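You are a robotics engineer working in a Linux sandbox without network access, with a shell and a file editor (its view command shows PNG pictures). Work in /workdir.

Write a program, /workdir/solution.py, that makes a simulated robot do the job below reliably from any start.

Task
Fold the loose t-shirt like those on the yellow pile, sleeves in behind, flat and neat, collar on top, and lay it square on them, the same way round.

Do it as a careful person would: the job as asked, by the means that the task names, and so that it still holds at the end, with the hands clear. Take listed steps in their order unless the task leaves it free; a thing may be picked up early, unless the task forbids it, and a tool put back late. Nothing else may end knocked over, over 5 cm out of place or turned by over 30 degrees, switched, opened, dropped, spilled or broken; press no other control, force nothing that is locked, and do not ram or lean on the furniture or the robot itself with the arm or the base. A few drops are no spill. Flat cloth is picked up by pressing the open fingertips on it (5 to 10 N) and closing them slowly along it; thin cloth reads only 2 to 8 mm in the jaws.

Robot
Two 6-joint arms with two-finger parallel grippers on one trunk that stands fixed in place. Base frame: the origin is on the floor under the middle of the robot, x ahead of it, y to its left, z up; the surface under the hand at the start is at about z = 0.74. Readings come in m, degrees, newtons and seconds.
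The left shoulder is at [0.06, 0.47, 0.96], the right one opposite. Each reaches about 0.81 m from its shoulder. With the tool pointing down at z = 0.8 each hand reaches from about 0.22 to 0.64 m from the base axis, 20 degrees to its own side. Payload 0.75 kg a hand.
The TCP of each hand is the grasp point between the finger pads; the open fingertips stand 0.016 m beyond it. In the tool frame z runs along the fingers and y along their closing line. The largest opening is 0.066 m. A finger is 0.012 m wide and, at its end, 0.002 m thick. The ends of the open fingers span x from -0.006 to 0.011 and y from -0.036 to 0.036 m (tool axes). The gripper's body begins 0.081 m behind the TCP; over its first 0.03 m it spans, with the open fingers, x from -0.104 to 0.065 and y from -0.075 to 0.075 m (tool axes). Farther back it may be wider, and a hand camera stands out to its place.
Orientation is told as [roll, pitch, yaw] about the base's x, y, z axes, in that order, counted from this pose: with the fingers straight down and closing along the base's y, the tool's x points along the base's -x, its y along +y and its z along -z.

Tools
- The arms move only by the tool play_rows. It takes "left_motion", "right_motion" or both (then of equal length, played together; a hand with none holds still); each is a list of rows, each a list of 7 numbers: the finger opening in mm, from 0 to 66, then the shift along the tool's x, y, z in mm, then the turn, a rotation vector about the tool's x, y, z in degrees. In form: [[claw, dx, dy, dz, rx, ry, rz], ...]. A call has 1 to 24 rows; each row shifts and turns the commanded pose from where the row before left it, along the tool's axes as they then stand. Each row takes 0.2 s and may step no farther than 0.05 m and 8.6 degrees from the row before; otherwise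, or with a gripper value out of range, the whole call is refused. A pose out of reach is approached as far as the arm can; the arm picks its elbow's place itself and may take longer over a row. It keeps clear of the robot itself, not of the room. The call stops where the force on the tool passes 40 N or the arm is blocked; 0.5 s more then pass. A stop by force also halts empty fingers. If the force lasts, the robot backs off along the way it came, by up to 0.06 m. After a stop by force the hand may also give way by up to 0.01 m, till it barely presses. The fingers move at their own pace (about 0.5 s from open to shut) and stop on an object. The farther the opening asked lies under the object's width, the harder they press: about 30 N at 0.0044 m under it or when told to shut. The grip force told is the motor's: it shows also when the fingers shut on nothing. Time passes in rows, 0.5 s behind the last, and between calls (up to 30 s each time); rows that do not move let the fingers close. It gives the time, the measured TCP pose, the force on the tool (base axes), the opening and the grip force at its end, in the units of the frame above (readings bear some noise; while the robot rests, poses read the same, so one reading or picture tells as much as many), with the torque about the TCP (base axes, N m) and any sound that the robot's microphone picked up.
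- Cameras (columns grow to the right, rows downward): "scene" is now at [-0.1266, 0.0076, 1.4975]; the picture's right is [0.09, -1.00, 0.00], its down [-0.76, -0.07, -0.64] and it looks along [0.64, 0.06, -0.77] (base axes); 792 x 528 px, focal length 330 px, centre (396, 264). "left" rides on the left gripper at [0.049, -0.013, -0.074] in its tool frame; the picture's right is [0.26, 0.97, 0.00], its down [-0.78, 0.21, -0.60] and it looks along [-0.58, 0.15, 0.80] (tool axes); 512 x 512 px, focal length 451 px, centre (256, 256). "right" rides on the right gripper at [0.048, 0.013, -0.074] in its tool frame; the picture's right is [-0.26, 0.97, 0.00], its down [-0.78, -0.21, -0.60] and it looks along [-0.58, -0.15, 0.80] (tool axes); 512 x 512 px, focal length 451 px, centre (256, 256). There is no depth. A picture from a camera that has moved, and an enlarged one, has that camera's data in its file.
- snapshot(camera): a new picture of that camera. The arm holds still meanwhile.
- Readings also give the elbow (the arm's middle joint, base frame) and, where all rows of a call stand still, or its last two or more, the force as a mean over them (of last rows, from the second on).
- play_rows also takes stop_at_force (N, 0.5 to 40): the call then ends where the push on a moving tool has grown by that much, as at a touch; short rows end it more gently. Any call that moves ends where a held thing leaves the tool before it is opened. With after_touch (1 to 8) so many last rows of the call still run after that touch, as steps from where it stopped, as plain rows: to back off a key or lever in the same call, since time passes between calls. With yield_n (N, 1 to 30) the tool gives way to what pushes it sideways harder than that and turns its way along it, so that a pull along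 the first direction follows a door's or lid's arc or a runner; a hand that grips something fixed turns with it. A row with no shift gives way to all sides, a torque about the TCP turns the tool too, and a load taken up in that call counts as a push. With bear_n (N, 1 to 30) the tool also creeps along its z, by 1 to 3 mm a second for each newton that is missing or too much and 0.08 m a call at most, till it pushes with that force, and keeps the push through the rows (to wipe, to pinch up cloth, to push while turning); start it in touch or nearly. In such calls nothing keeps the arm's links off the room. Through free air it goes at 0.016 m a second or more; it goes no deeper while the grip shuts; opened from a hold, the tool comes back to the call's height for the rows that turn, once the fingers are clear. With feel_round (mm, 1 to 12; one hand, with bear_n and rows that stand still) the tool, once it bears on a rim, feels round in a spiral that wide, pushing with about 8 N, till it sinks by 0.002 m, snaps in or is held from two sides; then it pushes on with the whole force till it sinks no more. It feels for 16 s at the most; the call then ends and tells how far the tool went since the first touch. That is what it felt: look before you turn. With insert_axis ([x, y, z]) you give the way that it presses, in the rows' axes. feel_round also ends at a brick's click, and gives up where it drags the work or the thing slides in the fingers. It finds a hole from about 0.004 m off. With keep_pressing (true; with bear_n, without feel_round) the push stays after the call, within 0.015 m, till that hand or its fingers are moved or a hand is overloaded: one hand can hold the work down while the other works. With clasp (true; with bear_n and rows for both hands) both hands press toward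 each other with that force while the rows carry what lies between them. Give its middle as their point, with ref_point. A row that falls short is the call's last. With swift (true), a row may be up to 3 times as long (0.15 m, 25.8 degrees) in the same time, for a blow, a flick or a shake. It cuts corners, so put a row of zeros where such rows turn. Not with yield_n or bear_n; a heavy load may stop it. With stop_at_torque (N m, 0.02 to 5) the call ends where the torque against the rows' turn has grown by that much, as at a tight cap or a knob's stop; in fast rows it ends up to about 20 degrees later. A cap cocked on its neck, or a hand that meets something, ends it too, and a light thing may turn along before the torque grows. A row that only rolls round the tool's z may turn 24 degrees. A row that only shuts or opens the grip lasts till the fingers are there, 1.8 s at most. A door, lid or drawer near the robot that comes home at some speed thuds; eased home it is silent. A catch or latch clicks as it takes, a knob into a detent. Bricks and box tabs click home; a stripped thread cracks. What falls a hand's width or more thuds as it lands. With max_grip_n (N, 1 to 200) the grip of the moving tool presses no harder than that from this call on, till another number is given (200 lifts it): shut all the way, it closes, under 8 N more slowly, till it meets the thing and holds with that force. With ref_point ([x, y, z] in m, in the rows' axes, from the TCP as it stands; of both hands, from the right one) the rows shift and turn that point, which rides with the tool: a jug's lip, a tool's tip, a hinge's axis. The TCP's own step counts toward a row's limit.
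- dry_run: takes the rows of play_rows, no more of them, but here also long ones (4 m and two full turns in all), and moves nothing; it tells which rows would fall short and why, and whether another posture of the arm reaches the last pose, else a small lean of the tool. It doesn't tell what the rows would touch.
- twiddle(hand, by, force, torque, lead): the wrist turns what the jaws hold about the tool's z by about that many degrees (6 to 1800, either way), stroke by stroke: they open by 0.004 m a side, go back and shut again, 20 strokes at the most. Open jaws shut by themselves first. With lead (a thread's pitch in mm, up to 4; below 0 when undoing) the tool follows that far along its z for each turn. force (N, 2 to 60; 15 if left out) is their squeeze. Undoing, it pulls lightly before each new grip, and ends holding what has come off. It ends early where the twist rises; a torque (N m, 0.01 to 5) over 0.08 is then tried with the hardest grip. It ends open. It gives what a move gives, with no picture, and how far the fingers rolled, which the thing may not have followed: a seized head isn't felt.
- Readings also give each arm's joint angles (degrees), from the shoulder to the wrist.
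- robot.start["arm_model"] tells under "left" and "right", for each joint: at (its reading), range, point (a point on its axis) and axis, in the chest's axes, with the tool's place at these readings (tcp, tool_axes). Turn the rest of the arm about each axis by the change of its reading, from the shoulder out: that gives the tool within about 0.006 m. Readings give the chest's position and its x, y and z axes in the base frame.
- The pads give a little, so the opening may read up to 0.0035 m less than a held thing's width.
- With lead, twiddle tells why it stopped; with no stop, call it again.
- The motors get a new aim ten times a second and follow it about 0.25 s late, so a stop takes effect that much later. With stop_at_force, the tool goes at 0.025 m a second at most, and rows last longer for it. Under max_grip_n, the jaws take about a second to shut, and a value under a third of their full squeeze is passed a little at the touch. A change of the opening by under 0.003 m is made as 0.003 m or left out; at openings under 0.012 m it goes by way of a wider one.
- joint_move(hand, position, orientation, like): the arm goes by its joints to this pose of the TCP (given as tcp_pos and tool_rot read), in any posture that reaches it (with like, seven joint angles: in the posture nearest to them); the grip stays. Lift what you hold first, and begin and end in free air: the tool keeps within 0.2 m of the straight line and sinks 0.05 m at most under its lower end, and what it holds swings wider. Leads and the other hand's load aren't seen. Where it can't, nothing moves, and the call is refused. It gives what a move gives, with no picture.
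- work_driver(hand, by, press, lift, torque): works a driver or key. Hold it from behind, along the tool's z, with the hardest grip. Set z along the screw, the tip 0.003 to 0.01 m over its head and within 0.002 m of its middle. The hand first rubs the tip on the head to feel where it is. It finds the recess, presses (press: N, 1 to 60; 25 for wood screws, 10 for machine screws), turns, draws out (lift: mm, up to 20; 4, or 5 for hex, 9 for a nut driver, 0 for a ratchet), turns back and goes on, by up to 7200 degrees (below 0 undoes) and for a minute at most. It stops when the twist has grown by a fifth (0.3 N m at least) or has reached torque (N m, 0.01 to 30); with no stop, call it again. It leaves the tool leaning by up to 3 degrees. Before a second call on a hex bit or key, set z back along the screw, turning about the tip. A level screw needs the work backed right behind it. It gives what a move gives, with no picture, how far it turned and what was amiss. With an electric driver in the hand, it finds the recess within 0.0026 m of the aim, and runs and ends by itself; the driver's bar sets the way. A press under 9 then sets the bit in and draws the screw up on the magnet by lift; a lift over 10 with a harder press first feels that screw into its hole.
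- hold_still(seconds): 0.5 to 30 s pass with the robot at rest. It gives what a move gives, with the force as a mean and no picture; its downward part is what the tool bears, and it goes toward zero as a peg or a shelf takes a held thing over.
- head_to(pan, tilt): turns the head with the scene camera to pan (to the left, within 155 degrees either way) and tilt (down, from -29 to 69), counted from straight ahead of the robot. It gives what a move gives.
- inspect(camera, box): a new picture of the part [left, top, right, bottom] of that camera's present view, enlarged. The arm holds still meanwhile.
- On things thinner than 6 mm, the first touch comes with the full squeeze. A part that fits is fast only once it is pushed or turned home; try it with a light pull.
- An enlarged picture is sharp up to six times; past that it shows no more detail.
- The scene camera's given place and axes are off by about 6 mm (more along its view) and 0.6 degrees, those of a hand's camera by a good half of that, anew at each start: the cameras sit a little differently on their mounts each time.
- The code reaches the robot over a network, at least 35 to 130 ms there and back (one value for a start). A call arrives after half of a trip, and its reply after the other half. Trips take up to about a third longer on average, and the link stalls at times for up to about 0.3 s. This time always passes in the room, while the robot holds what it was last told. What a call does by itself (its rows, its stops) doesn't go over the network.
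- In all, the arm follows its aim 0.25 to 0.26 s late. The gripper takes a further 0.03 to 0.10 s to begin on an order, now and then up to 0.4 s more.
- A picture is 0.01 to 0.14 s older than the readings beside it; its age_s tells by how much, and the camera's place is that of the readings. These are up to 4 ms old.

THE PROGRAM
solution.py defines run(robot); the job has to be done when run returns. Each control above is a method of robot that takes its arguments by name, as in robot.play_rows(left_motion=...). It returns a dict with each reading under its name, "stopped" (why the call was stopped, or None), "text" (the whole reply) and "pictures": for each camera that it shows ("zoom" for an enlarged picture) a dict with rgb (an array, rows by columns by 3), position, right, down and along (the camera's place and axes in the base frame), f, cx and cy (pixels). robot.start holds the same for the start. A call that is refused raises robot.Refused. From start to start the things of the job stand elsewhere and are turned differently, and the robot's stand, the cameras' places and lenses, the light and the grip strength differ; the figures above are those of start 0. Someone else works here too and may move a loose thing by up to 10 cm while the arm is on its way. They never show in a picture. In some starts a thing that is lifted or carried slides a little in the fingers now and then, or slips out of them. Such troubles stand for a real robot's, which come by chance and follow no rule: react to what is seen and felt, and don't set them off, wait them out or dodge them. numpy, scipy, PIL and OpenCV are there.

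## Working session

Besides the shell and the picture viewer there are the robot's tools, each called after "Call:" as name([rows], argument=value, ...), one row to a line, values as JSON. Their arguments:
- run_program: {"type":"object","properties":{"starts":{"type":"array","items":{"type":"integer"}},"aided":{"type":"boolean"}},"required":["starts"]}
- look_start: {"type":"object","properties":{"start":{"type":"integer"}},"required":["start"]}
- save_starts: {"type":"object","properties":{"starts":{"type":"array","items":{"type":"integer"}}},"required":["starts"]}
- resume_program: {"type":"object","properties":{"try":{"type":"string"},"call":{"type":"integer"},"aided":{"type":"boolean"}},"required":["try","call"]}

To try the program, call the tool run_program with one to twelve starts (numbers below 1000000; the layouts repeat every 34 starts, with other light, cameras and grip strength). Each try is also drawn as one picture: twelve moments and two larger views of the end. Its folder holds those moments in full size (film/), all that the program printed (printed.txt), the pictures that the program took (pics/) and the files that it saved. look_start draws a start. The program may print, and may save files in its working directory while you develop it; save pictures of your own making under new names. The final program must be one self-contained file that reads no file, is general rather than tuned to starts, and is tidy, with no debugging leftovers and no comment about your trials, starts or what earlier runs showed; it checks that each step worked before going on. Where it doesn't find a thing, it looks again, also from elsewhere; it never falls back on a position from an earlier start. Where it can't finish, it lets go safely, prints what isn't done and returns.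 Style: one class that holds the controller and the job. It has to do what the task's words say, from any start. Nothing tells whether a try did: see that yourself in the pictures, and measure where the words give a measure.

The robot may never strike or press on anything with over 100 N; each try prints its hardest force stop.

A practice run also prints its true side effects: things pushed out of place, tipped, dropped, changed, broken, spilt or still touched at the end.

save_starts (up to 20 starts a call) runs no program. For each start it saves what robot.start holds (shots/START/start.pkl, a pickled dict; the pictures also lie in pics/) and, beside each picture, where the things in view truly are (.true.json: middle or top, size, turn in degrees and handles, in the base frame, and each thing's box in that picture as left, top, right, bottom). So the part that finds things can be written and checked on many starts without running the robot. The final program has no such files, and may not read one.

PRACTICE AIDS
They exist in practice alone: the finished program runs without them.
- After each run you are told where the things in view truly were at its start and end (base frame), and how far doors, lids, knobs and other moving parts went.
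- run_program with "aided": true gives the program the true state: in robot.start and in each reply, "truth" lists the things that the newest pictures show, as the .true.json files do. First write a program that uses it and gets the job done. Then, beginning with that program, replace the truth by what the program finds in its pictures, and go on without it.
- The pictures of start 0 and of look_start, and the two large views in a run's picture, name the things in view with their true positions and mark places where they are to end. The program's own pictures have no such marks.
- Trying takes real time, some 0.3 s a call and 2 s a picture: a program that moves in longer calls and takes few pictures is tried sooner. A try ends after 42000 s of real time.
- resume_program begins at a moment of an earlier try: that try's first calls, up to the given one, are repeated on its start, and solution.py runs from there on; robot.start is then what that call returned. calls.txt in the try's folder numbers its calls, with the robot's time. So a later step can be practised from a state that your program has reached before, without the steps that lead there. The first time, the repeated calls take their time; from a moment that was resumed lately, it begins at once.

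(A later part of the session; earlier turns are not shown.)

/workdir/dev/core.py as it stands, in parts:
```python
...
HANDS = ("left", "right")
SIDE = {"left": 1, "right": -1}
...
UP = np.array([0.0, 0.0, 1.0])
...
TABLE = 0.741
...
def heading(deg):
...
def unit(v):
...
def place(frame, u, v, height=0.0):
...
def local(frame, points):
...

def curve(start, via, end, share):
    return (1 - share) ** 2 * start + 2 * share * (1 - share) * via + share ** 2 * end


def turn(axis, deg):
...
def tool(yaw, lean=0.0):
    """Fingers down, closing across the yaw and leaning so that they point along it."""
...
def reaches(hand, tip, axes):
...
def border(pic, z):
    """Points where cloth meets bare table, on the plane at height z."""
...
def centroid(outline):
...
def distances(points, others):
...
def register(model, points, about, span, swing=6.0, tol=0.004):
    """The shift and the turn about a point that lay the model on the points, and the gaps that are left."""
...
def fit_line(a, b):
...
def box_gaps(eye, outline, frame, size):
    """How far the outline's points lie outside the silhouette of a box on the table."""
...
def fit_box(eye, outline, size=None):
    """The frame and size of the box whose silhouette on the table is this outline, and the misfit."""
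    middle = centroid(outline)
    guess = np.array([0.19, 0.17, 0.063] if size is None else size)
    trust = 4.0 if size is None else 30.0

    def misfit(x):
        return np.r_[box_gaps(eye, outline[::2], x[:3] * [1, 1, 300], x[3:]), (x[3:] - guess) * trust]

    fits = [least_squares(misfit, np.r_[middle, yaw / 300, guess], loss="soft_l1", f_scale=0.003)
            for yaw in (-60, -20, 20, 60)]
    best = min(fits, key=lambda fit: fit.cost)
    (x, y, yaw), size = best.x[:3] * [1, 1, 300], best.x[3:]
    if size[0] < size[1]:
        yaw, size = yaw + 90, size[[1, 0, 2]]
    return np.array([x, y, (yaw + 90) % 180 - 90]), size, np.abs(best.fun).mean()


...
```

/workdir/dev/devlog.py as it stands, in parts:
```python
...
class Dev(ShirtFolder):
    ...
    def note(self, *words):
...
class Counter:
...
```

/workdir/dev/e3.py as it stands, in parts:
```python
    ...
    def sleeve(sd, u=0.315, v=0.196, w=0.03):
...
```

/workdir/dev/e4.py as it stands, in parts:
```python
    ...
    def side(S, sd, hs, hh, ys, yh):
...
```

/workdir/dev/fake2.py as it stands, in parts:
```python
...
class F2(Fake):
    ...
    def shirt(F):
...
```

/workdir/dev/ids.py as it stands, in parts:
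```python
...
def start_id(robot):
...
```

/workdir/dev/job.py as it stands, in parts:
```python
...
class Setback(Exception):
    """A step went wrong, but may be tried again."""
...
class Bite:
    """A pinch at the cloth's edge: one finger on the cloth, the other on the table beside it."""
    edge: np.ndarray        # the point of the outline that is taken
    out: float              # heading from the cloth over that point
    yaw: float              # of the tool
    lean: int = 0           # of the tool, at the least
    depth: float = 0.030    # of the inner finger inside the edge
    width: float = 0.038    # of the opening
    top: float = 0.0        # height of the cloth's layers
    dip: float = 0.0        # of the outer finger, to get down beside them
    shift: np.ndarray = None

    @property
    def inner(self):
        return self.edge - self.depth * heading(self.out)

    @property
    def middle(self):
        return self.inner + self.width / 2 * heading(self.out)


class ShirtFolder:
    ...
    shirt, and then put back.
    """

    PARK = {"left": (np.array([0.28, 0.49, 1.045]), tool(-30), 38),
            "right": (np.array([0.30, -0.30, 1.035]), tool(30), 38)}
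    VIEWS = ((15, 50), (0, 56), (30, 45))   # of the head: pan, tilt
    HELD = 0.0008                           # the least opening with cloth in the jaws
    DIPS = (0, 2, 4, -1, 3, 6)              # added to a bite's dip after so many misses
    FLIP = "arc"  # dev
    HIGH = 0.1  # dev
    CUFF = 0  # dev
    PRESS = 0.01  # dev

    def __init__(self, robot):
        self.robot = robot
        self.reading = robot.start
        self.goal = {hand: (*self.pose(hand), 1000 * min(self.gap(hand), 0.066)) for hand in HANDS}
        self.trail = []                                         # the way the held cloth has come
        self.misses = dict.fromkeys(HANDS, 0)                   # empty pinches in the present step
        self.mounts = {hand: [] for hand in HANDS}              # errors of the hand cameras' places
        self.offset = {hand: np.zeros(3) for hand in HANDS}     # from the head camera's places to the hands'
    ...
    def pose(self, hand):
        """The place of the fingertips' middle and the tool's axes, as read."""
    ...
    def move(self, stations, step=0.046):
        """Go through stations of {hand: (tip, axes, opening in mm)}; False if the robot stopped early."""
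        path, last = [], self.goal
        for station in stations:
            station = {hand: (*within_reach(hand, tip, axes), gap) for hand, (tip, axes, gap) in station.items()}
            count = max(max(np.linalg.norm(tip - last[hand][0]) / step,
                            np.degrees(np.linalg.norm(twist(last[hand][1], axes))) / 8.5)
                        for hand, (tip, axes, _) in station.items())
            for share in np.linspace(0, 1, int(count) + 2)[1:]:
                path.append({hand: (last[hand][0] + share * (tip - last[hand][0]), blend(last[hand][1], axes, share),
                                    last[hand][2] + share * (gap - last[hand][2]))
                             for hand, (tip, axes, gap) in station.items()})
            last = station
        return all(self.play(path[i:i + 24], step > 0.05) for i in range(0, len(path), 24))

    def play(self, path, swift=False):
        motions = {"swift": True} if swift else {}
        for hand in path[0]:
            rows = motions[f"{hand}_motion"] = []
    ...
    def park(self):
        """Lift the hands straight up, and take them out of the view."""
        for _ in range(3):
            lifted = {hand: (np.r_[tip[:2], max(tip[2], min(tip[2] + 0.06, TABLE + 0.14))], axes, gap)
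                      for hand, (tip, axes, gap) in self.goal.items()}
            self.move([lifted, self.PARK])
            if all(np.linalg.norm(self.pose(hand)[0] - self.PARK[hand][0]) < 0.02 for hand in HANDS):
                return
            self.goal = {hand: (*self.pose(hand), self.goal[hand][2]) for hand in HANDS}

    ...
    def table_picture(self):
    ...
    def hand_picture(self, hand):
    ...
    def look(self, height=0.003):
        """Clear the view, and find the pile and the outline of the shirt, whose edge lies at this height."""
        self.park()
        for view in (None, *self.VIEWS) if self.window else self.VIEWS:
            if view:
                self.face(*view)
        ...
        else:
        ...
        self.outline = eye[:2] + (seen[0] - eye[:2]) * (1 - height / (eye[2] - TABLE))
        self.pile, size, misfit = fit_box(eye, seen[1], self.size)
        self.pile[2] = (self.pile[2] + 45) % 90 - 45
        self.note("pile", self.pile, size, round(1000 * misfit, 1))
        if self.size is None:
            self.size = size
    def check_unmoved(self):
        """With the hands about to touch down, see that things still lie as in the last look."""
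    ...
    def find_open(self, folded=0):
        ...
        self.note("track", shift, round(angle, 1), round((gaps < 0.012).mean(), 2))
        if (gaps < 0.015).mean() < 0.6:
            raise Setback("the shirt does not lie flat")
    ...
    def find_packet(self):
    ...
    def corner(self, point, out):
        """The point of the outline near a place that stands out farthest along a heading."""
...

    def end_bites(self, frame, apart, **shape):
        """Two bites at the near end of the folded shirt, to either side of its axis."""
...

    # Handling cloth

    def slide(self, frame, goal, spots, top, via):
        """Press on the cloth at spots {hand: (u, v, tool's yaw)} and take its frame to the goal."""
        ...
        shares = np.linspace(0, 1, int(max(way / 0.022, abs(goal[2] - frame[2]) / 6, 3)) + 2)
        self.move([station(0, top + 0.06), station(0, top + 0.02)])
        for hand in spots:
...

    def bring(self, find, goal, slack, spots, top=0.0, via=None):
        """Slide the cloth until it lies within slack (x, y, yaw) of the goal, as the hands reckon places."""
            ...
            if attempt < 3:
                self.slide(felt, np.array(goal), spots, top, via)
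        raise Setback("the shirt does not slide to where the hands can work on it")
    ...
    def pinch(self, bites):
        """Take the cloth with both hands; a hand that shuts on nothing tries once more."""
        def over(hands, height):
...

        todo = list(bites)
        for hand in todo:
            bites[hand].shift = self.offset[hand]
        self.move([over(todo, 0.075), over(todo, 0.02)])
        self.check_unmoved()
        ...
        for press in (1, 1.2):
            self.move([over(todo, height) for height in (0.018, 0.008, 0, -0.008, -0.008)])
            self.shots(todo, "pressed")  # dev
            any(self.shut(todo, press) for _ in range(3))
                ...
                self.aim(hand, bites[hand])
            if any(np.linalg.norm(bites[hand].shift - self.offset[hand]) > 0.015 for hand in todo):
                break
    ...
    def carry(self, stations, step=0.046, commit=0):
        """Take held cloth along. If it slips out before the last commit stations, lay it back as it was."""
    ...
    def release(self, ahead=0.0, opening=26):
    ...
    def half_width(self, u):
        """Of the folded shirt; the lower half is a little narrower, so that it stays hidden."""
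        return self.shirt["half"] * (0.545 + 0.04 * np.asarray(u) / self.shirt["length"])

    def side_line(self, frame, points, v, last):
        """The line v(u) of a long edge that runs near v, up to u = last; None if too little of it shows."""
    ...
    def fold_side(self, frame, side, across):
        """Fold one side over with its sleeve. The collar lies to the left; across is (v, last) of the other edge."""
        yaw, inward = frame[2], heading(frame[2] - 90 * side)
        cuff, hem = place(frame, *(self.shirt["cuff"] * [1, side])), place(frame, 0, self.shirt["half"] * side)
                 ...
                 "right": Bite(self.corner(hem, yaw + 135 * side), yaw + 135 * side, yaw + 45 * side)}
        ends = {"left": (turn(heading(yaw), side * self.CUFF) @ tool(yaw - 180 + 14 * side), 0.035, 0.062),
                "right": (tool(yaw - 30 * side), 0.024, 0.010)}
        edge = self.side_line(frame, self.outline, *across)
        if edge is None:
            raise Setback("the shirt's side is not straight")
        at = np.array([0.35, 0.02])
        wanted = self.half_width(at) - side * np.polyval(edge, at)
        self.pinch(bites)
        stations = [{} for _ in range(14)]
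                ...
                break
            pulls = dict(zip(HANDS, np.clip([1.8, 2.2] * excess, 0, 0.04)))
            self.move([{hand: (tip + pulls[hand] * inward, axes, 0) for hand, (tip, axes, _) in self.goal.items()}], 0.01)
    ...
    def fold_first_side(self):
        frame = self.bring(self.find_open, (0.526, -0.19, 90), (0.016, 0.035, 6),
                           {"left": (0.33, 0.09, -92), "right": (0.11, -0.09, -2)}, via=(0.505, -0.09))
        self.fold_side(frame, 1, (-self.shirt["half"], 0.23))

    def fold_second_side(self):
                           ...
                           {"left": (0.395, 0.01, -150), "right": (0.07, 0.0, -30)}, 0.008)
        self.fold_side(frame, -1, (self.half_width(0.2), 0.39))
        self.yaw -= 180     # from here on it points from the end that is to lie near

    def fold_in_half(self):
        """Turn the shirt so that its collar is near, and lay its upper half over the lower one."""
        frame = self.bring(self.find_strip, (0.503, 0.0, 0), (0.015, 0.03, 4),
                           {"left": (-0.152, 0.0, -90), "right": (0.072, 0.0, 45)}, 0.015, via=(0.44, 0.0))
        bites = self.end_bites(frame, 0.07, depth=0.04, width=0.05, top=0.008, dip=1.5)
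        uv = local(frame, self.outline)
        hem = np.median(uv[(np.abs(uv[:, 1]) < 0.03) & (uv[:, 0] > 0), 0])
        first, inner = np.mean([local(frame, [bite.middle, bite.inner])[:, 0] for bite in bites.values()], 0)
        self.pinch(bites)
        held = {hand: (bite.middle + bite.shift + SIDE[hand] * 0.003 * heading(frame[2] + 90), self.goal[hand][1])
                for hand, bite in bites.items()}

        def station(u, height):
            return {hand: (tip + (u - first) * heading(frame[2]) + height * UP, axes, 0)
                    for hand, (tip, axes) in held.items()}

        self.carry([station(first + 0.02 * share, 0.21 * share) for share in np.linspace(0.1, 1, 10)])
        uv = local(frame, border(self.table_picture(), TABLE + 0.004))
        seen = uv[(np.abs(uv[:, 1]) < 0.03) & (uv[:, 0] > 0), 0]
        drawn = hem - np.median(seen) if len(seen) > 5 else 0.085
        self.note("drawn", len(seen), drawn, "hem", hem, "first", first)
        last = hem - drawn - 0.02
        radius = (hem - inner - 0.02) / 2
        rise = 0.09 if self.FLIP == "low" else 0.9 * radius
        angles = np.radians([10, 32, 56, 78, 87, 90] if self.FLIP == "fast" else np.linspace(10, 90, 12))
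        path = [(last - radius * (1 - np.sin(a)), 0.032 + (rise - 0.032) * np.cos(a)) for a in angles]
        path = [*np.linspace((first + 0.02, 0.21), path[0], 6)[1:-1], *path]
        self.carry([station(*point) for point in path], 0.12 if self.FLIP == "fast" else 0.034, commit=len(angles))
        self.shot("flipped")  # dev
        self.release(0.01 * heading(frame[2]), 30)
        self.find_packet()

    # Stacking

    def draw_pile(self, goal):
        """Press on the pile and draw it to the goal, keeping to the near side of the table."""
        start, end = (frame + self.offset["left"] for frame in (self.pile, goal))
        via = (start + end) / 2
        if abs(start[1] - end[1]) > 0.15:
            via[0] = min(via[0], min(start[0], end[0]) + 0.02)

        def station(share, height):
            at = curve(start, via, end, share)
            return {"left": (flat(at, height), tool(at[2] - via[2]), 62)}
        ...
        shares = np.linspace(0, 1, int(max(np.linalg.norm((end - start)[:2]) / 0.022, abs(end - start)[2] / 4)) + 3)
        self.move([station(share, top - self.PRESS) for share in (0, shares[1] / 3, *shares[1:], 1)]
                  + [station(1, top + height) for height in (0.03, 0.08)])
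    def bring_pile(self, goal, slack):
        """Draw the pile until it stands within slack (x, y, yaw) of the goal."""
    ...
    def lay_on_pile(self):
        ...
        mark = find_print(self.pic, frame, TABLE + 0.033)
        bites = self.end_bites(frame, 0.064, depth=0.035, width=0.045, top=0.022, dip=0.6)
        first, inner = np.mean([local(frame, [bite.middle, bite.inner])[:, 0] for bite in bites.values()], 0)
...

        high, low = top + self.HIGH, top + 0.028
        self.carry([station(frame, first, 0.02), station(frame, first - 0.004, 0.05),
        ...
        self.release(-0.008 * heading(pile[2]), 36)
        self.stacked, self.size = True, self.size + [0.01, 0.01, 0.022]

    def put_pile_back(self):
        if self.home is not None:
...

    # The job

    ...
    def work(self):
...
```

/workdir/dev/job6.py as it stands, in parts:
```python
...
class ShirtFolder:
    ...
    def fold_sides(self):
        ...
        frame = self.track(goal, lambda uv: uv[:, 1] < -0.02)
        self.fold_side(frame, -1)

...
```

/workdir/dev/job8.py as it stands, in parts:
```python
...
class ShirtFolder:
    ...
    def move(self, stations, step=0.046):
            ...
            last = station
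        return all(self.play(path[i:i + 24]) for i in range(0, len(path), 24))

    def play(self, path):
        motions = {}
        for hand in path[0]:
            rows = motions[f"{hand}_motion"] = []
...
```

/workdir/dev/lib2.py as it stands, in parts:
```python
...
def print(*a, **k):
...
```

```bash
cd /workdir/dev; cp job.py job9.py; cp core.py core9.py; python3 - <<'EOF'
import re
c=open('core.py').read()
c=c.replace('''    """The frame and size of the box whose silhouette on the table is this outline, and the misfit."""
    middle = centroid(outline)
    guess = np.array([0.19, 0.17, 0.063] if size is None else size)
    trust = 4.0 if size is None else 30.0

    def misfit(x):
        return np.r_[box_gaps(eye, outline[::2], x[:3] * [1, 1, 300], x[3:]), (x[3:] - guess) * trust]
''','''    """The frame and size of the box whose silhouette on the table is this outline; its foot counts most."""
    middle = centroid(outline)
    guess = np.array([0.19, 0.17, 0.063] if size is None else size)
    trust = 2.0 if size is None else 30.0
    normals = (np.roll(outline, -5, 0) - np.roll(outline, 5, 0))[:, ::-1] * [1, -1]
    normals *= np.sign(((outline - middle) * normals).sum(1, keepdims=True))
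    weights = np.where(normals @ unit(eye[:2] - middle) > 0.2 * np.linalg.norm(normals, axis=1), 1.0, 0.3)

    def misfit(x):
        return np.r_[(weights * box_gaps(eye, outline, x[:3] * [1, 1, 300], x[3:]))[::2], (x[3:] - guess) * trust]
''')
c=c.replace("    return np.array([x, y, (yaw + 90) % 180 - 90]), size, np.abs(best.fun).mean()\n","    return np.array([x, y, (yaw + 45) % 90 - 45]), size\n")
c=c.replace('''    if size[0] < size[1]:
        yaw, size = yaw + 90, size[[1, 0, 2]]
''','''    if size[0] < size[1]:
        yaw, size = yaw + 90, size[[1, 0, 2]]
''')
c=c.replace('''def curve(start, via, end, share):
    return (1 - share) ** 2 * start + 2 * share * (1 - share) * via + share ** 2 * end
''','''def curve(points, share):
    """A point of the Bezier curve with these control points."""
    while len(points) > 1:
        points = [a + share * (b - a) for a, b in zip(points, points[1:])]
    return points[0]


def veer(frame, length, swing):
    """The frame after it has gone sideways, to its left, along an arc."""
    chord = length * np.sinc(swing / 360) * heading(frame[2] + 90 + swing / 2)
    return frame + chord + swing * UP
''')
open('core.py','w').write(c)

j=open('job.py').read()
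def rep(a,b):
    global j
    assert j.count(a)==1,(j.count(a),a)
    j=j.replace(a,b)
rep('''    FLIP = "arc"  # dev
    HIGH = 0.1  # dev
    CUFF = 0  # dev
    PRESS = 0.01  # dev
''','''    FLIP = (0, 0, 1)  # dev
    ROUTE = ((0.48, -0.03, 40), (0.57, 0.10, 118))  # dev
''')
rep('''        return all(self.play(path[i:i + 24], step > 0.05) for i in range(0, len(path), 24))

    def play(self, path, swift=False):
        motions = {"swift": True} if swift else {}
''','''        return all(self.play(path[i:i + 24]) for i in range(0, len(path), 24))

    def play(self, path):
        motions = {}
''')
rep('''        self.pile, size, misfit = fit_box(eye, seen[1], self.size)
        self.pile[2] = (self.pile[2] + 45) % 90 - 45
        self.note("pile", self.pile, size, round(1000 * misfit, 1))
''','''        self.pile, size = fit_box(eye, seen[1], self.size)
        self.note("pile", self.pile, size)
''')
rep("if (gaps < 0.015).mean() < 0.6:","if (gaps < 0.015).mean() < 0.35:")
# bites
a=j.index("    def end_bites(");b=j.index("    # Handling cloth")
j=j[:a]+'''    def end_bite(self, frame, v, **shape):
        """A bite at the near end of the folded shirt, this far off its axis; the hand leans clear of the other."""
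        uv = local(frame, self.outline)
        u = uv[np.abs(uv[:, 1] - v) < 0.003, 0]
        if not len(u):
            raise Setback("the folded shirt is too narrow")
        lean = int(np.interp(abs(v), [0.055, 0.07], [39, 34]))
        return Bite(place(frame, u.min(), v), frame[2] + 180, frame[2] - 90 * np.sign(v), lean, **shape)

    def shoulder_bites(self, frame):
        """Bites beside the collar that reach far enough in to take the sleeves as well."""
        near = local(frame, self.outline)[:, 0].min()
        corners = {hand: local(frame, self.corner(place(frame, near + 0.025, 0.09 * s), frame[2] + 125 * s))
                   for hand, s in SIDE.items()}
        inner = max(u for u, _ in corners.values()) + 0.027
        bites = {hand: self.end_bite(frame, SIDE[hand] * max(abs(v) - 0.021, 0.056), top=0.008, dip=1.5, fine=True)
                 for hand, (_, v) in corners.items()}
        for bite in bites.values():
            bite.depth = np.clip(inner - local(frame, bite.edge)[0], 0.035, 0.054)
            bite.width = bite.depth + 0.01
        self.note("corners", *[1000 * c for c in corners.values()], *[round(1000 * b.depth) for b in bites.values()])
        return bites

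    def aim(self, hand, bite, touching=False):
        """Set the bite by where the hand's own camera sees the cloth's edge; touching it, the height is known."""
        height = self.pose(hand)[0][2] - 0.003 if touching else TABLE + 0.002 + bite.top / 4
        points = border(self.hand_picture(hand), height) - bite.shift[:2]
        points = points[np.linalg.norm(points - bite.edge[:2], axis=1) < (0.05 if touching else 0.065)]
        if len(points) < 25:
            self.note("no border", hand)
            return
        shift, angle, gaps = register(self.outline, points, bite.edge[:2], 0.028)
        self.note("aim", hand, touching, len(points), 1000 * shift, 1000 * (bite.shift[:2] + shift), round(angle, 1), round((gaps < 0.004).mean(), 2))
        if bite.lean and not touching:
            along = heading(bite.yaw)[:2]
            shift = shift - 0.5 * (shift @ along) * along
        if (gaps < 0.004).mean() > 0.6:
            bite.shift = bite.shift + np.r_[shift, 0]

'''+j[b:]
rep('''    shift: np.ndarray = None
''','''    fine: bool = False      # whether to aim again once the fingers are down
    shift: np.ndarray = None
''')
# slide
a=j.index("    def slide(");b=j.index("        self.move([station(0, top + 0.06)")
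j=j[:a]+'''    def slide(self, frame, goal, spots, top, route):
        """Press on the cloth at spots {hand: (u, v, tool's yaw)} and take its frame to the goal.

        In a large turn, the route's points (x, y, yaw) bend the way that the spots' middle takes.
        """
        centre = np.mean([spot[:2] for spot in spots.values()], 0)
        start, end = (np.r_[place(f, *centre)[:2], f[2]] for f in (frame, goal))
        points = [start, *np.array(route if abs(goal[2] - frame[2]) > 45 else ()), end]

        def station(share, height):
            now = curve(points, share)
            poses = {}
            for hand, (u, v, yaw) in spots.items():
                arm = np.array([u, v]) - centre
                arm *= 1 + 0.008 * min(1, 3 * share) / max(np.linalg.norm(arm), 0.01)   # keeps the cloth taut
                poses[hand] = place(now, *arm, height), tool(now[2] + yaw), 30 if len(spots) > 1 else 64
            return poses

        way = np.abs(np.diff(points, axis=0)).sum(0)
        shares = np.linspace(0, 1, int(max(np.hypot(*way[:2]) / 0.022, way[2] / 6, 3)) + 2)
'''+j[b:]
rep("def bring(self, find, goal, slack, spots, top=0.0, via=None):","def bring(self, find, goal, slack, spots, top=0.0, route=()):")
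rep("self.slide(felt, np.array(goal), spots, top, via)","self.slide(felt, np.array(goal), spots, top, route)")
rep('''            self.move([over(todo, height) for height in (0.018, 0.008, 0, -0.008, -0.008)])
''','''            self.move([over(todo, height) for height in (0.018, *down)])
            for hand in (hand for hand in todo if bites[hand].fine):
                self.aim(hand, bites[hand], touching=True)
            astray = [hand for hand in todo if bites[hand].fine and np.linalg.norm(
                (bites[hand].middle + bites[hand].shift - self.pose(hand)[0])[:2]) > 0.005]
            if astray:
                self.move([{hand: (self.goal[hand][0] + 0.035 * UP, *self.goal[hand][1:]) for hand in astray}]
                          + [over(astray, height) for height in (0.022, 0.018, *down)])
''')
rep('''        todo = list(bites)
''','''        todo, down = list(bites), (0.008, 0, -0.008, -0.008)
''')
rep('''            for hand in todo:
                self.misses[hand] += 1
''','''            before = {hand: bites[hand].shift for hand in todo}
            for hand in todo:
                self.misses[hand] += 1
''')
rep("np.linalg.norm(bites[hand].shift - self.offset[hand]) > 0.015","np.linalg.norm(bites[hand].shift - before[hand]) > 0.015")
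# side folds
rep("(0.545 + 0.04 * np.asarray(u)","(0.535 + 0.02 * np.asarray(u)")
a=j.index("    def side_line(");b=j.index("        yaw, inward = frame[2]")
j=j[:a]+'''    def excess_width(self, frame, side):
        """How far the held fold lies outside its place, at the sleeve and at the hem; None if it is hidden."""
        points = border(self.table_picture(), TABLE + 0.003)
        points = points[distances(points, self.outline) < 0.2]
        u, v = local(frame, points).T
        resting = points[(side * v < 0.03) & (u < 0.46)]
        if len(resting) < 40:
            return None
        shift, angle, _ = register(self.outline, resting[::2], place(frame, 0.2, 0)[:2], 0.012)
        u, v = local(np.r_[place(frame, 0.2, 0)[:2] + shift, frame[2] + angle], points).T + [[0.2], [0]]
        fold = (np.abs(side * v - 0.11) < 0.045) & (u > 0.02) & (u < 0.385)
        if fold.sum() < 40 or np.ptp(u[fold]) < 0.15:
            return None
        at = np.array([0.36, 0.02])
        self.note("rest", len(resting), 1000 * shift, round(angle, 1), fold.sum(), round(u[fold].max(), 2))
        return side * np.polyval(fit_line(u[fold], v[fold]), at) - self.half_width(at)

    def fold_side(self, frame, side):
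        """Fold one side over with its sleeve. The collar lies to the left."""
'''+j[b:]
rep('''        ends = {"left": (turn(heading(yaw), side * self.CUFF) @ tool(yaw - 180 + 14 * side), 0.035, 0.062),
                "right": (tool(yaw - 30 * side), 0.024, 0.010)}
        edge = self.side_line(frame, self.outline, *across)
        if edge is None:
            raise Setback("the shirt's side is not straight")
        at = np.array([0.35, 0.02])
        wanted = self.half_width(at) - side * np.polyval(edge, at)
''','''        ends = {"left": (turn(heading(yaw), 18 * side) @ tool(yaw - 180 + 14 * side), 0.035, 0.056),
                "right": (tool(yaw - 30 * side), 0.024, 0.020)}
''')
a=j.index("        for _ in range(3):\n            points = border(self.table_picture(), TABLE + 0.003)");b=j.index("            pulls = ")
j=j[:a]+'''        for _ in range(5):
            excess = self.excess_width(frame, side)
            self.note("excess", None if excess is None else 1000 * excess)
            if excess is None or excess.max() < 0.003:
                break
'''+j[b:]
rep("np.clip([1.8, 2.2] * excess, 0, 0.04)","np.clip(1.8 * excess, 0, 0.025)")
rep('''(0.11, -0.09, -2)}, via=(0.505, -0.09))
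        self.fold_side(frame, 1, (-self.shirt["half"], 0.23))''','''(0.11, -0.09, -2)}, route=self.ROUTE)
        self.fold_side(frame, 1)''')
rep("self.fold_side(frame, -1, (self.half_width(0.2), 0.39))","self.fold_side(frame, -1)")
# half fold
a=j.index("    def fold_in_half(");b=j.index("    # Stacking")
j=j[:a]+'''    def fold_in_half(self):
        """Turn the shirt so that its collar is near, and lay its upper half over the lower one."""
        frame = self.bring(self.find_strip, (0.503, 0.0, 0), (0.015, 0.03, 4),
                           {"left": (-0.152, 0.0, -90), "right": (0.072, 0.0, 45)}, 0.015, [(0.44, 0.0, -45)])
        bites = self.shoulder_bites(frame)
        uv = local(frame, self.outline)
        hem = np.median(uv[(np.abs(uv[:, 1]) < 0.03) & (uv[:, 0] > 0), 0])
        first, inner = np.mean([local(frame, [bite.middle, bite.inner])[:, 0] for bite in bites.values()], 0)
        depth = np.mean([bite.depth for bite in bites.values()])
        self.pinch(bites)
        held = {hand: (local(frame, bite.middle)[1] + SIDE[hand] * 0.003, bite.shift, self.goal[hand][1])
                for hand, bite in bites.items()}

        def station(u, height, aside=0.0, ahead=0.0, above=0.0):
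            poses = {}
            for hand, (v, shift, axes) in held.items():
                v = SIDE[hand] * np.sqrt(v ** 2 - ahead ** 2 - above ** 2) + aside
                poses[hand] = place(frame, u + SIDE[hand] * ahead, v, height + SIDE[hand] * above) + shift, axes, 0
            return poses

        self.carry([station(first + 0.02 * share, 0.21 * share) for share in np.linspace(0.1, 1, 10)])
        for lag, sweep, power in self.FLIP:  # dev
            uv = local(frame, border(self.table_picture(), TABLE + 0.004))
            seen = uv[(np.abs(uv[:, 1]) < 0.03) & (uv[:, 0] > 0), 0]
            drawn = hem - np.median(seen) if len(seen) > 5 else 0.105
            self.note("drawn", len(seen), drawn, "hem", hem, "first", first, "FLIP", lag, sweep, power)
            last = hem - drawn - depth + 0.035
            radius = (hem - inner - 0.02) / 2
            path = []
            for share in np.linspace(0.11, 1, 12):
                a = share * np.pi / 2
                twisted = lag * np.sin(np.pi * share ** 1.5)
                path.append((last - radius * (1 - np.sin(a)) ** power, 0.032 + (0.9 * radius - 0.032) * np.cos(a),
                             -sweep * np.interp(share, [0, 0.4, 1], [0, 1, 0]), twisted * np.cos(a), -twisted * np.sin(a)))
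            path = [*np.linspace((first + 0.02, 0.21, 0, 0, 0), path[0], 6)[1:-1], *path]
            for part in (path[:9], path[9:12], path[12:]):  # dev
                self.carry([station(*point) for point in part], 0.034, commit=12)
                self.shot("flipped")  # dev
            if (lag, sweep, power) != self.FLIP[-1]:  # dev
                self.move([station(last - radius * (1 - np.sin(a)), 0.032 + (0.9 * radius - 0.032) * np.cos(a)) for a in np.radians([75, 60, 45, 30, 15])] + [station(first + 0.05, 0.2), station(first + 0.02, 0.21)])  # dev
        self.release(0.01 * heading(frame[2]), 30)
        self.find_packet()

'''+j[b:]
rep("at = curve(start, via, end, share)","at = curve([start, via, end], share)")
rep("top - self.PRESS","top - 0.01")
rep("bites = self.end_bites(frame, 0.064, depth=0.035, width=0.045, top=0.022, dip=0.6)",
    "bites = {hand: self.end_bite(frame, 0.062 * s, depth=0.035, width=0.045, top=0.022, dip=0.6)\n                 for hand, s in SIDE.items()}")
rep("high, low = top + self.HIGH, top + 0.028","high, low = top + 0.12, top + 0.028")
rep("self.size + [0.01, 0.01, 0.022]","self.size + [0.0, 0.0, 0.025]")
a=j.index("    def put_pile_back(");b=j.index("    # The job")
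j=j[:a]+'''    def arc_home(self):
        """Length and swing of the next push: half of a double arc while the way is long, then a single one."""
        way = self.home - self.pile
        length, bearing = np.hypot(*way[:2]), np.degrees(np.arctan2(*way[1::-1])) - 90 - self.pile[2]
        if length > 0.14:
            length, swing = length / 2, 2 * bearing - way[2] / 2
        else:
            swing = np.clip(2 * bearing, way[2] - 4, way[2] + 4)
            length = way[:2] @ heading(self.pile[2] + 90 + swing / 2)[:2]
        return length, np.clip(swing, -400 * abs(length), 400 * abs(length))

    def push_pile(self, hand, length, swing, error):
        """Push the pile along an arc with the fingertips, low on its right side. Returns where it should end."""
        contact = np.clip(0.0056 * np.radians(swing) / length, -0.04, 0.04)

        def station(share, back, height):
            frame = veer(self.pile, share * length, share * swing)
            tip = place(frame, contact, -self.size[1] / 2 - 0.004 - error[0] - back, height) + self.offset[hand]
            return {hand: (tip, tool(frame[2] + 90 - error[1], 35), 62)}

        shares = np.linspace(0, 1, int(length / 0.016) + 3)
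        while hand == "right" and len(shares) > 3 and not reaches(hand, *station(shares[-1], 0, 0.006)[hand][:2]):
            shares = shares[:-1]
        self.move([station(0, 0.04, 0.2), station(0, 0.04, 0.05)])
        self.check_unmoved()
        self.move([station(0, 0.035, 0.012), station(0, 0.02, 0.007)] + [station(share, 0, 0.006) for share in shares]
                  + [station(shares[-1], *pose) for pose in ((0, 0.006), (0.04, 0.02), (0.05, 0.2))])
        return veer(self.pile, shares[-1] * length, shares[-1] * swing)

    def put_pile_back(self):
        """With the shirt on it, the pile is pushed from the side, so that the shirt is not creased."""
        if self.home is None:
            return
        self.look()
        errors = {hand: np.zeros(2) for hand in HANDS}      # by how much a push ends ahead, and turned
        for _ in range(7 * self.stacked):
            length, swing = self.arc_home()
            self.note("push", self.pile - self.home, round(length, 3), round(swing, 1))
            if length < 0.007:
                break
            hand = "right" if self.pile[1] < 0.13 else "left"
            planned = self.push_pile(hand, length, swing, errors[hand])
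            self.look()
            errors[hand] += np.clip([local(planned, self.pile)[1], self.pile[2] - planned[2]], [-0.02, -8], [0.02, 8])
            self.note("pushed", hand, 1000 * local(planned, self.pile), round(self.pile[2] - planned[2], 1), errors[hand])
        self.bring_pile(self.home, (0.028, 0.028, 15) if self.stacked else (0.008, 0.008, 3))

'''+j[b:]
open('job.py','w').write(j)
EOF
cat > e10.py <<'EOF'
def run(robot):
    sid = start_id(robot); job = Dev(Counter(robot))
    F = [(0, 0, 1), (0.036, 0, 1), (0, 0.06, 1), (0, 0, 2.5), (0.03, 0.045, 1.6)]
    job.FLIP = F[sid % 5:] + F[:sid % 5]
    job.ROUTE = (((0.48, -0.03, 40), (0.57, 0.10, 118)), ((0.49, -0.02, 45), (0.55, 0.04, 115)))[sid % 2]
    job.note('start', sid, job.FLIP, job.ROUTE)
    try: job.work()
    except Exception: job.note(traceback.format_exc())
EOF
python3 - <<'EOF'
import sys; sys.path.insert(0,'/workdir/dev')
from core import *
np.set_printoptions(precision=3,suppress=True)
for R in (((0.48,-0.03,40),(0.57,0.10,118)),((0.49,-0.02,45),(0.55,0.04,115))):
    P=[np.array(p,float) for p in ((0.468,0.047,5),*R,(0.526,0.03,90))]
    for t in np.linspace(0,1,11):
        f=curve(P,t); print(f,'near sleeve',place(f,0.126,0.254)[:2],'far',place(f,0.126,-0.254)[:2],'collar',place(f,0.21,0.05)[:2],'B',np.linalg.norm(place(f,-0.11,-0.09)[:2]-[0.06,-0.47]).round(3))
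    print()
EOF
cat core.py job.py devlog.py ids.py e10.py > ../solution.py; sed -n 1,80p fake3.py
```

```text
[0.468 0.047 5.   ] near sleeve [0.571 0.311] far [ 0.616 -0.195] collar [0.673 0.115] B 0.518
[ 0.474  0.03  16.641] near sleeve [0.522 0.309] far [ 0.667 -0.178] collar [0.661 0.138] B 0.507
[ 0.483  0.022 29.968] near sleeve [0.465 0.305] far [ 0.719 -0.135] collar [0.64  0.171] B 0.518
[ 0.494  0.023 44.087] near sleeve [0.408 0.293] far [ 0.761 -0.072] collar [0.61  0.205] B 0.546
[ 0.506  0.028 58.104] near sleeve [0.357 0.269] far [0.788 0.001] collar [0.575 0.233] B 0.586
[ 0.518  0.036 71.125] near sleeve [0.318 0.237] far [0.799 0.073] collar [0.539 0.251] B 0.63
[ 0.528  0.044 82.256] near sleeve [0.293 0.203] far [0.797 0.135] collar [0.507 0.259] B 0.67
[ 0.535  0.05  90.603] near sleeve [0.28  0.173] far [0.788 0.179] collar [0.483 0.259] B 0.7
[ 0.538  0.051 95.272] near sleeve [0.274 0.153] far [0.779 0.2  ] collar [0.469 0.256] B 0.714
[ 0.535  0.045 95.369] near sleeve [0.271 0.147] far [0.776 0.195] collar [0.466 0.25 ] B 0.709
[ 0.526  0.03  90.   ] near sleeve [0.272 0.156] far [0.78  0.156] collar [0.476 0.24 ] B 0.679

[0.468 0.047 5.   ] near sleeve [0.571 0.311] far [ 0.616 -0.195] collar [0.673 0.115] B 0.518
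[ 0.476  0.031 17.775] near sleeve [0.518 0.311] far [ 0.673 -0.173] collar [0.66  0.142] B 0.51
[ 0.485  0.02  31.6  ] near sleeve [0.459 0.303] far [ 0.725 -0.13 ] collar [0.637 0.173] B 0.52
[ 0.495  0.016 45.725] near sleeve [0.401 0.283] far [ 0.765 -0.071] collar [0.606 0.201] B 0.545
[ 0.505  0.015 59.4  ] near sleeve [0.35  0.253] far [ 0.788 -0.006] collar [0.569 0.221] B 0.58
[ 0.514  0.017 71.875] near sleeve [0.312 0.216] far [0.795 0.058] collar [0.532 0.232] B 0.618
[ 0.522  0.021 82.4  ] near sleeve [0.287 0.179] far [0.791 0.112] collar [0.501 0.236] B 0.652
[ 0.528  0.025 90.225] near sleeve [0.274 0.15 ] far [0.782 0.152] collar [0.477 0.235] B 0.679
[ 0.531  0.029 94.6  ] near sleeve [0.268 0.134] far [0.774 0.175] collar [0.465 0.234] B 0.694
[ 0.531  0.031 94.775] near sleeve [0.267 0.136] far [0.773 0.178] collar [0.463 0.236] B 0.695
[ 0.526  0.03  90.   ] near sleeve [0.272 0.156] far [0.78  0.156] collar [0.476 0.24 ] B 0.679

"""Kinematic check with a drawn world."""
import sys, os, pickle, numpy as np, cv2
from fake import Fake
os.makedirs('/tmp/fk',exist_ok=True); os.chdir('/tmp/fk')
BODY=np.array([[0,y,z] for y in(-.075,-.04,0,.04,.075) for z in(-.081,-.11)]+[[x,y,z] for x in(-.104,-.06,.065) for y in(-.02,.02) for z in(-.081,-.11)]+[[0,0,z] for z in (0.016,-0.03,-.15,-.2)])
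class F2(Fake):
    def play_rows(s,left_motion=None,right_motion=None,**k):
        n=len(left_motion or right_motion); assert n<=24; t=s.t; best=1; plat=1; lean=0
        for i in range(n):
            r=super().play_rows(left_motion and left_motion[i:i+1],right_motion and right_motion[i:i+1],**k); s.n-=1
            B={h:BODY@s.R[h].T+s.p[h] for h in s.p}
            best=min(best,np.linalg.norm(B['left'][:,None]-B['right'][None],axis=2).min())
            lean=max(lean,*[np.degrees(np.arccos(min(1,-s.R[h][2,2]))) for h in s.R])
            for h in B:
                low=B[h][B[h][:,2]<0.87]
                if len(low): plat=min(plat,low[:,0].min())
        if lean>55: print('  lean',s.n,round(lean),s.p)
        s.t=t+0.2*n+0.7; s.n+=1; r['time']=s.t
        if best<0.06: print('  close',s.n,round(best,3),s.p)
        if plat<0.19: print('  platform',s.n,round(plat,3),s.p)
        return r
    def inspect(s,camera,box): return s.rep({'zoom':s.draw()})
CAM=pickle.load(open('/workdir/runs/009_start2/v01_start.pkl','rb'))['pic']
for sid in sys.argv[1:]:
    g={}; exec(compile(open('/workdir/solution.py').read(),'solution','exec'),g)
    J=g['ShirtFolder']; place=g['place']; project=g['project']; local=g['local']; spin=g['spin']; rng=np.random.default_rng(int(sid))
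    half=[(0,0),(0,.166),(.263,.166),(.254,.205),(.346,.254),(.404,.155),(.45,.052),(.434,0)]
    K=np.array(half+[(u,-v) for u,v in half[::-1]]); K=np.vstack([np.linspace(a,b,20) for a,b in zip(K,K[1:])])
    W=dict(F=np.array([.2485,.028,5.]),K=K,n=0,pile=np.array(eval(os.environ.get('HOME_POSE','[0.5,0.45,22.]'))),h=.063)
    def draw():
        im=np.zeros((528,792,3),np.uint8); im[:]=(70,130,100)
        if W['n']<4: cv2.fillPoly(im,[(16*project(CAM,[place(W['F'],*p,.003) for p in W['K']+[.076*(W['n']==2 and f.p['left'][2]>.9 and f.p['left'][1]<.2),0]])).astype(np.int32)],(200,150,40),shift=4)
        P=project(CAM,[place(W['pile'],u*.094,v*.085,z) for u in(-1,1) for v in(-1,1) for z in(0,W['h'])])
        cv2.fillPoly(im,[cv2.convexHull((16*P).astype(np.int32))],(200,150,40),shift=4)
        return dict(CAM,rgb=im)
    slide,release,drawp,pose=J.slide,J.release,J.draw_pile,J.pose
    def slide2(s,frame,goal,*a):
        slide(s,frame,goal,*a); uv=local(frame,W['F']); e=rng.normal(size=3)*[.01,.01,3]
        W['F']=np.r_[place(goal+e,*uv)[:2],W['F'][2]+goal[2]+e[2]-frame[2]]
    def release2(s,*a):
        release(s,*a); W['n']+=1; K=W['K']=W['K'].copy()
        if W['n']==1: K[:,1]=np.minimum(K[:,1],.094)
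        if W['n']==2: K[:,1]=np.maximum(K[:,1],-.094)
        if W['n']==3: K[:,0]=np.minimum(K[:,0],.21)+.076
        if W['n']==4: W['h']=.085
    def draw2(s,goal):
        W['on']=1; p=s.pile.copy()
        try: drawp(s,goal)
        finally: W['on']=0
        W['pile']=W['pile']+goal-p+rng.normal(size=3)*[.006,.006,2.5]
    def pose2(s,hand):
        t,a=pose(s,hand)
        if W.get('on'): t[2]=max(t[2],.741+min(W['h'],.072))
        return t,a
    J.slide,J.release,J.draw_pile,J.pose=slide2,release2,draw2,pose2; J.aim=lambda *a:None
    f=F2(int(sid)); f.draw=draw; g['run'](f); print(sid,'time',round(f.t,1),'calls',f.n,W['pile'])
    log=open('log.txt').read() if 'Dev' in g else ''
    if 'Traceback' in log: print(log[log.index('Traceback'):])
    print(*[l for l in log.split('\n') if 'SETBACK' in l])
```

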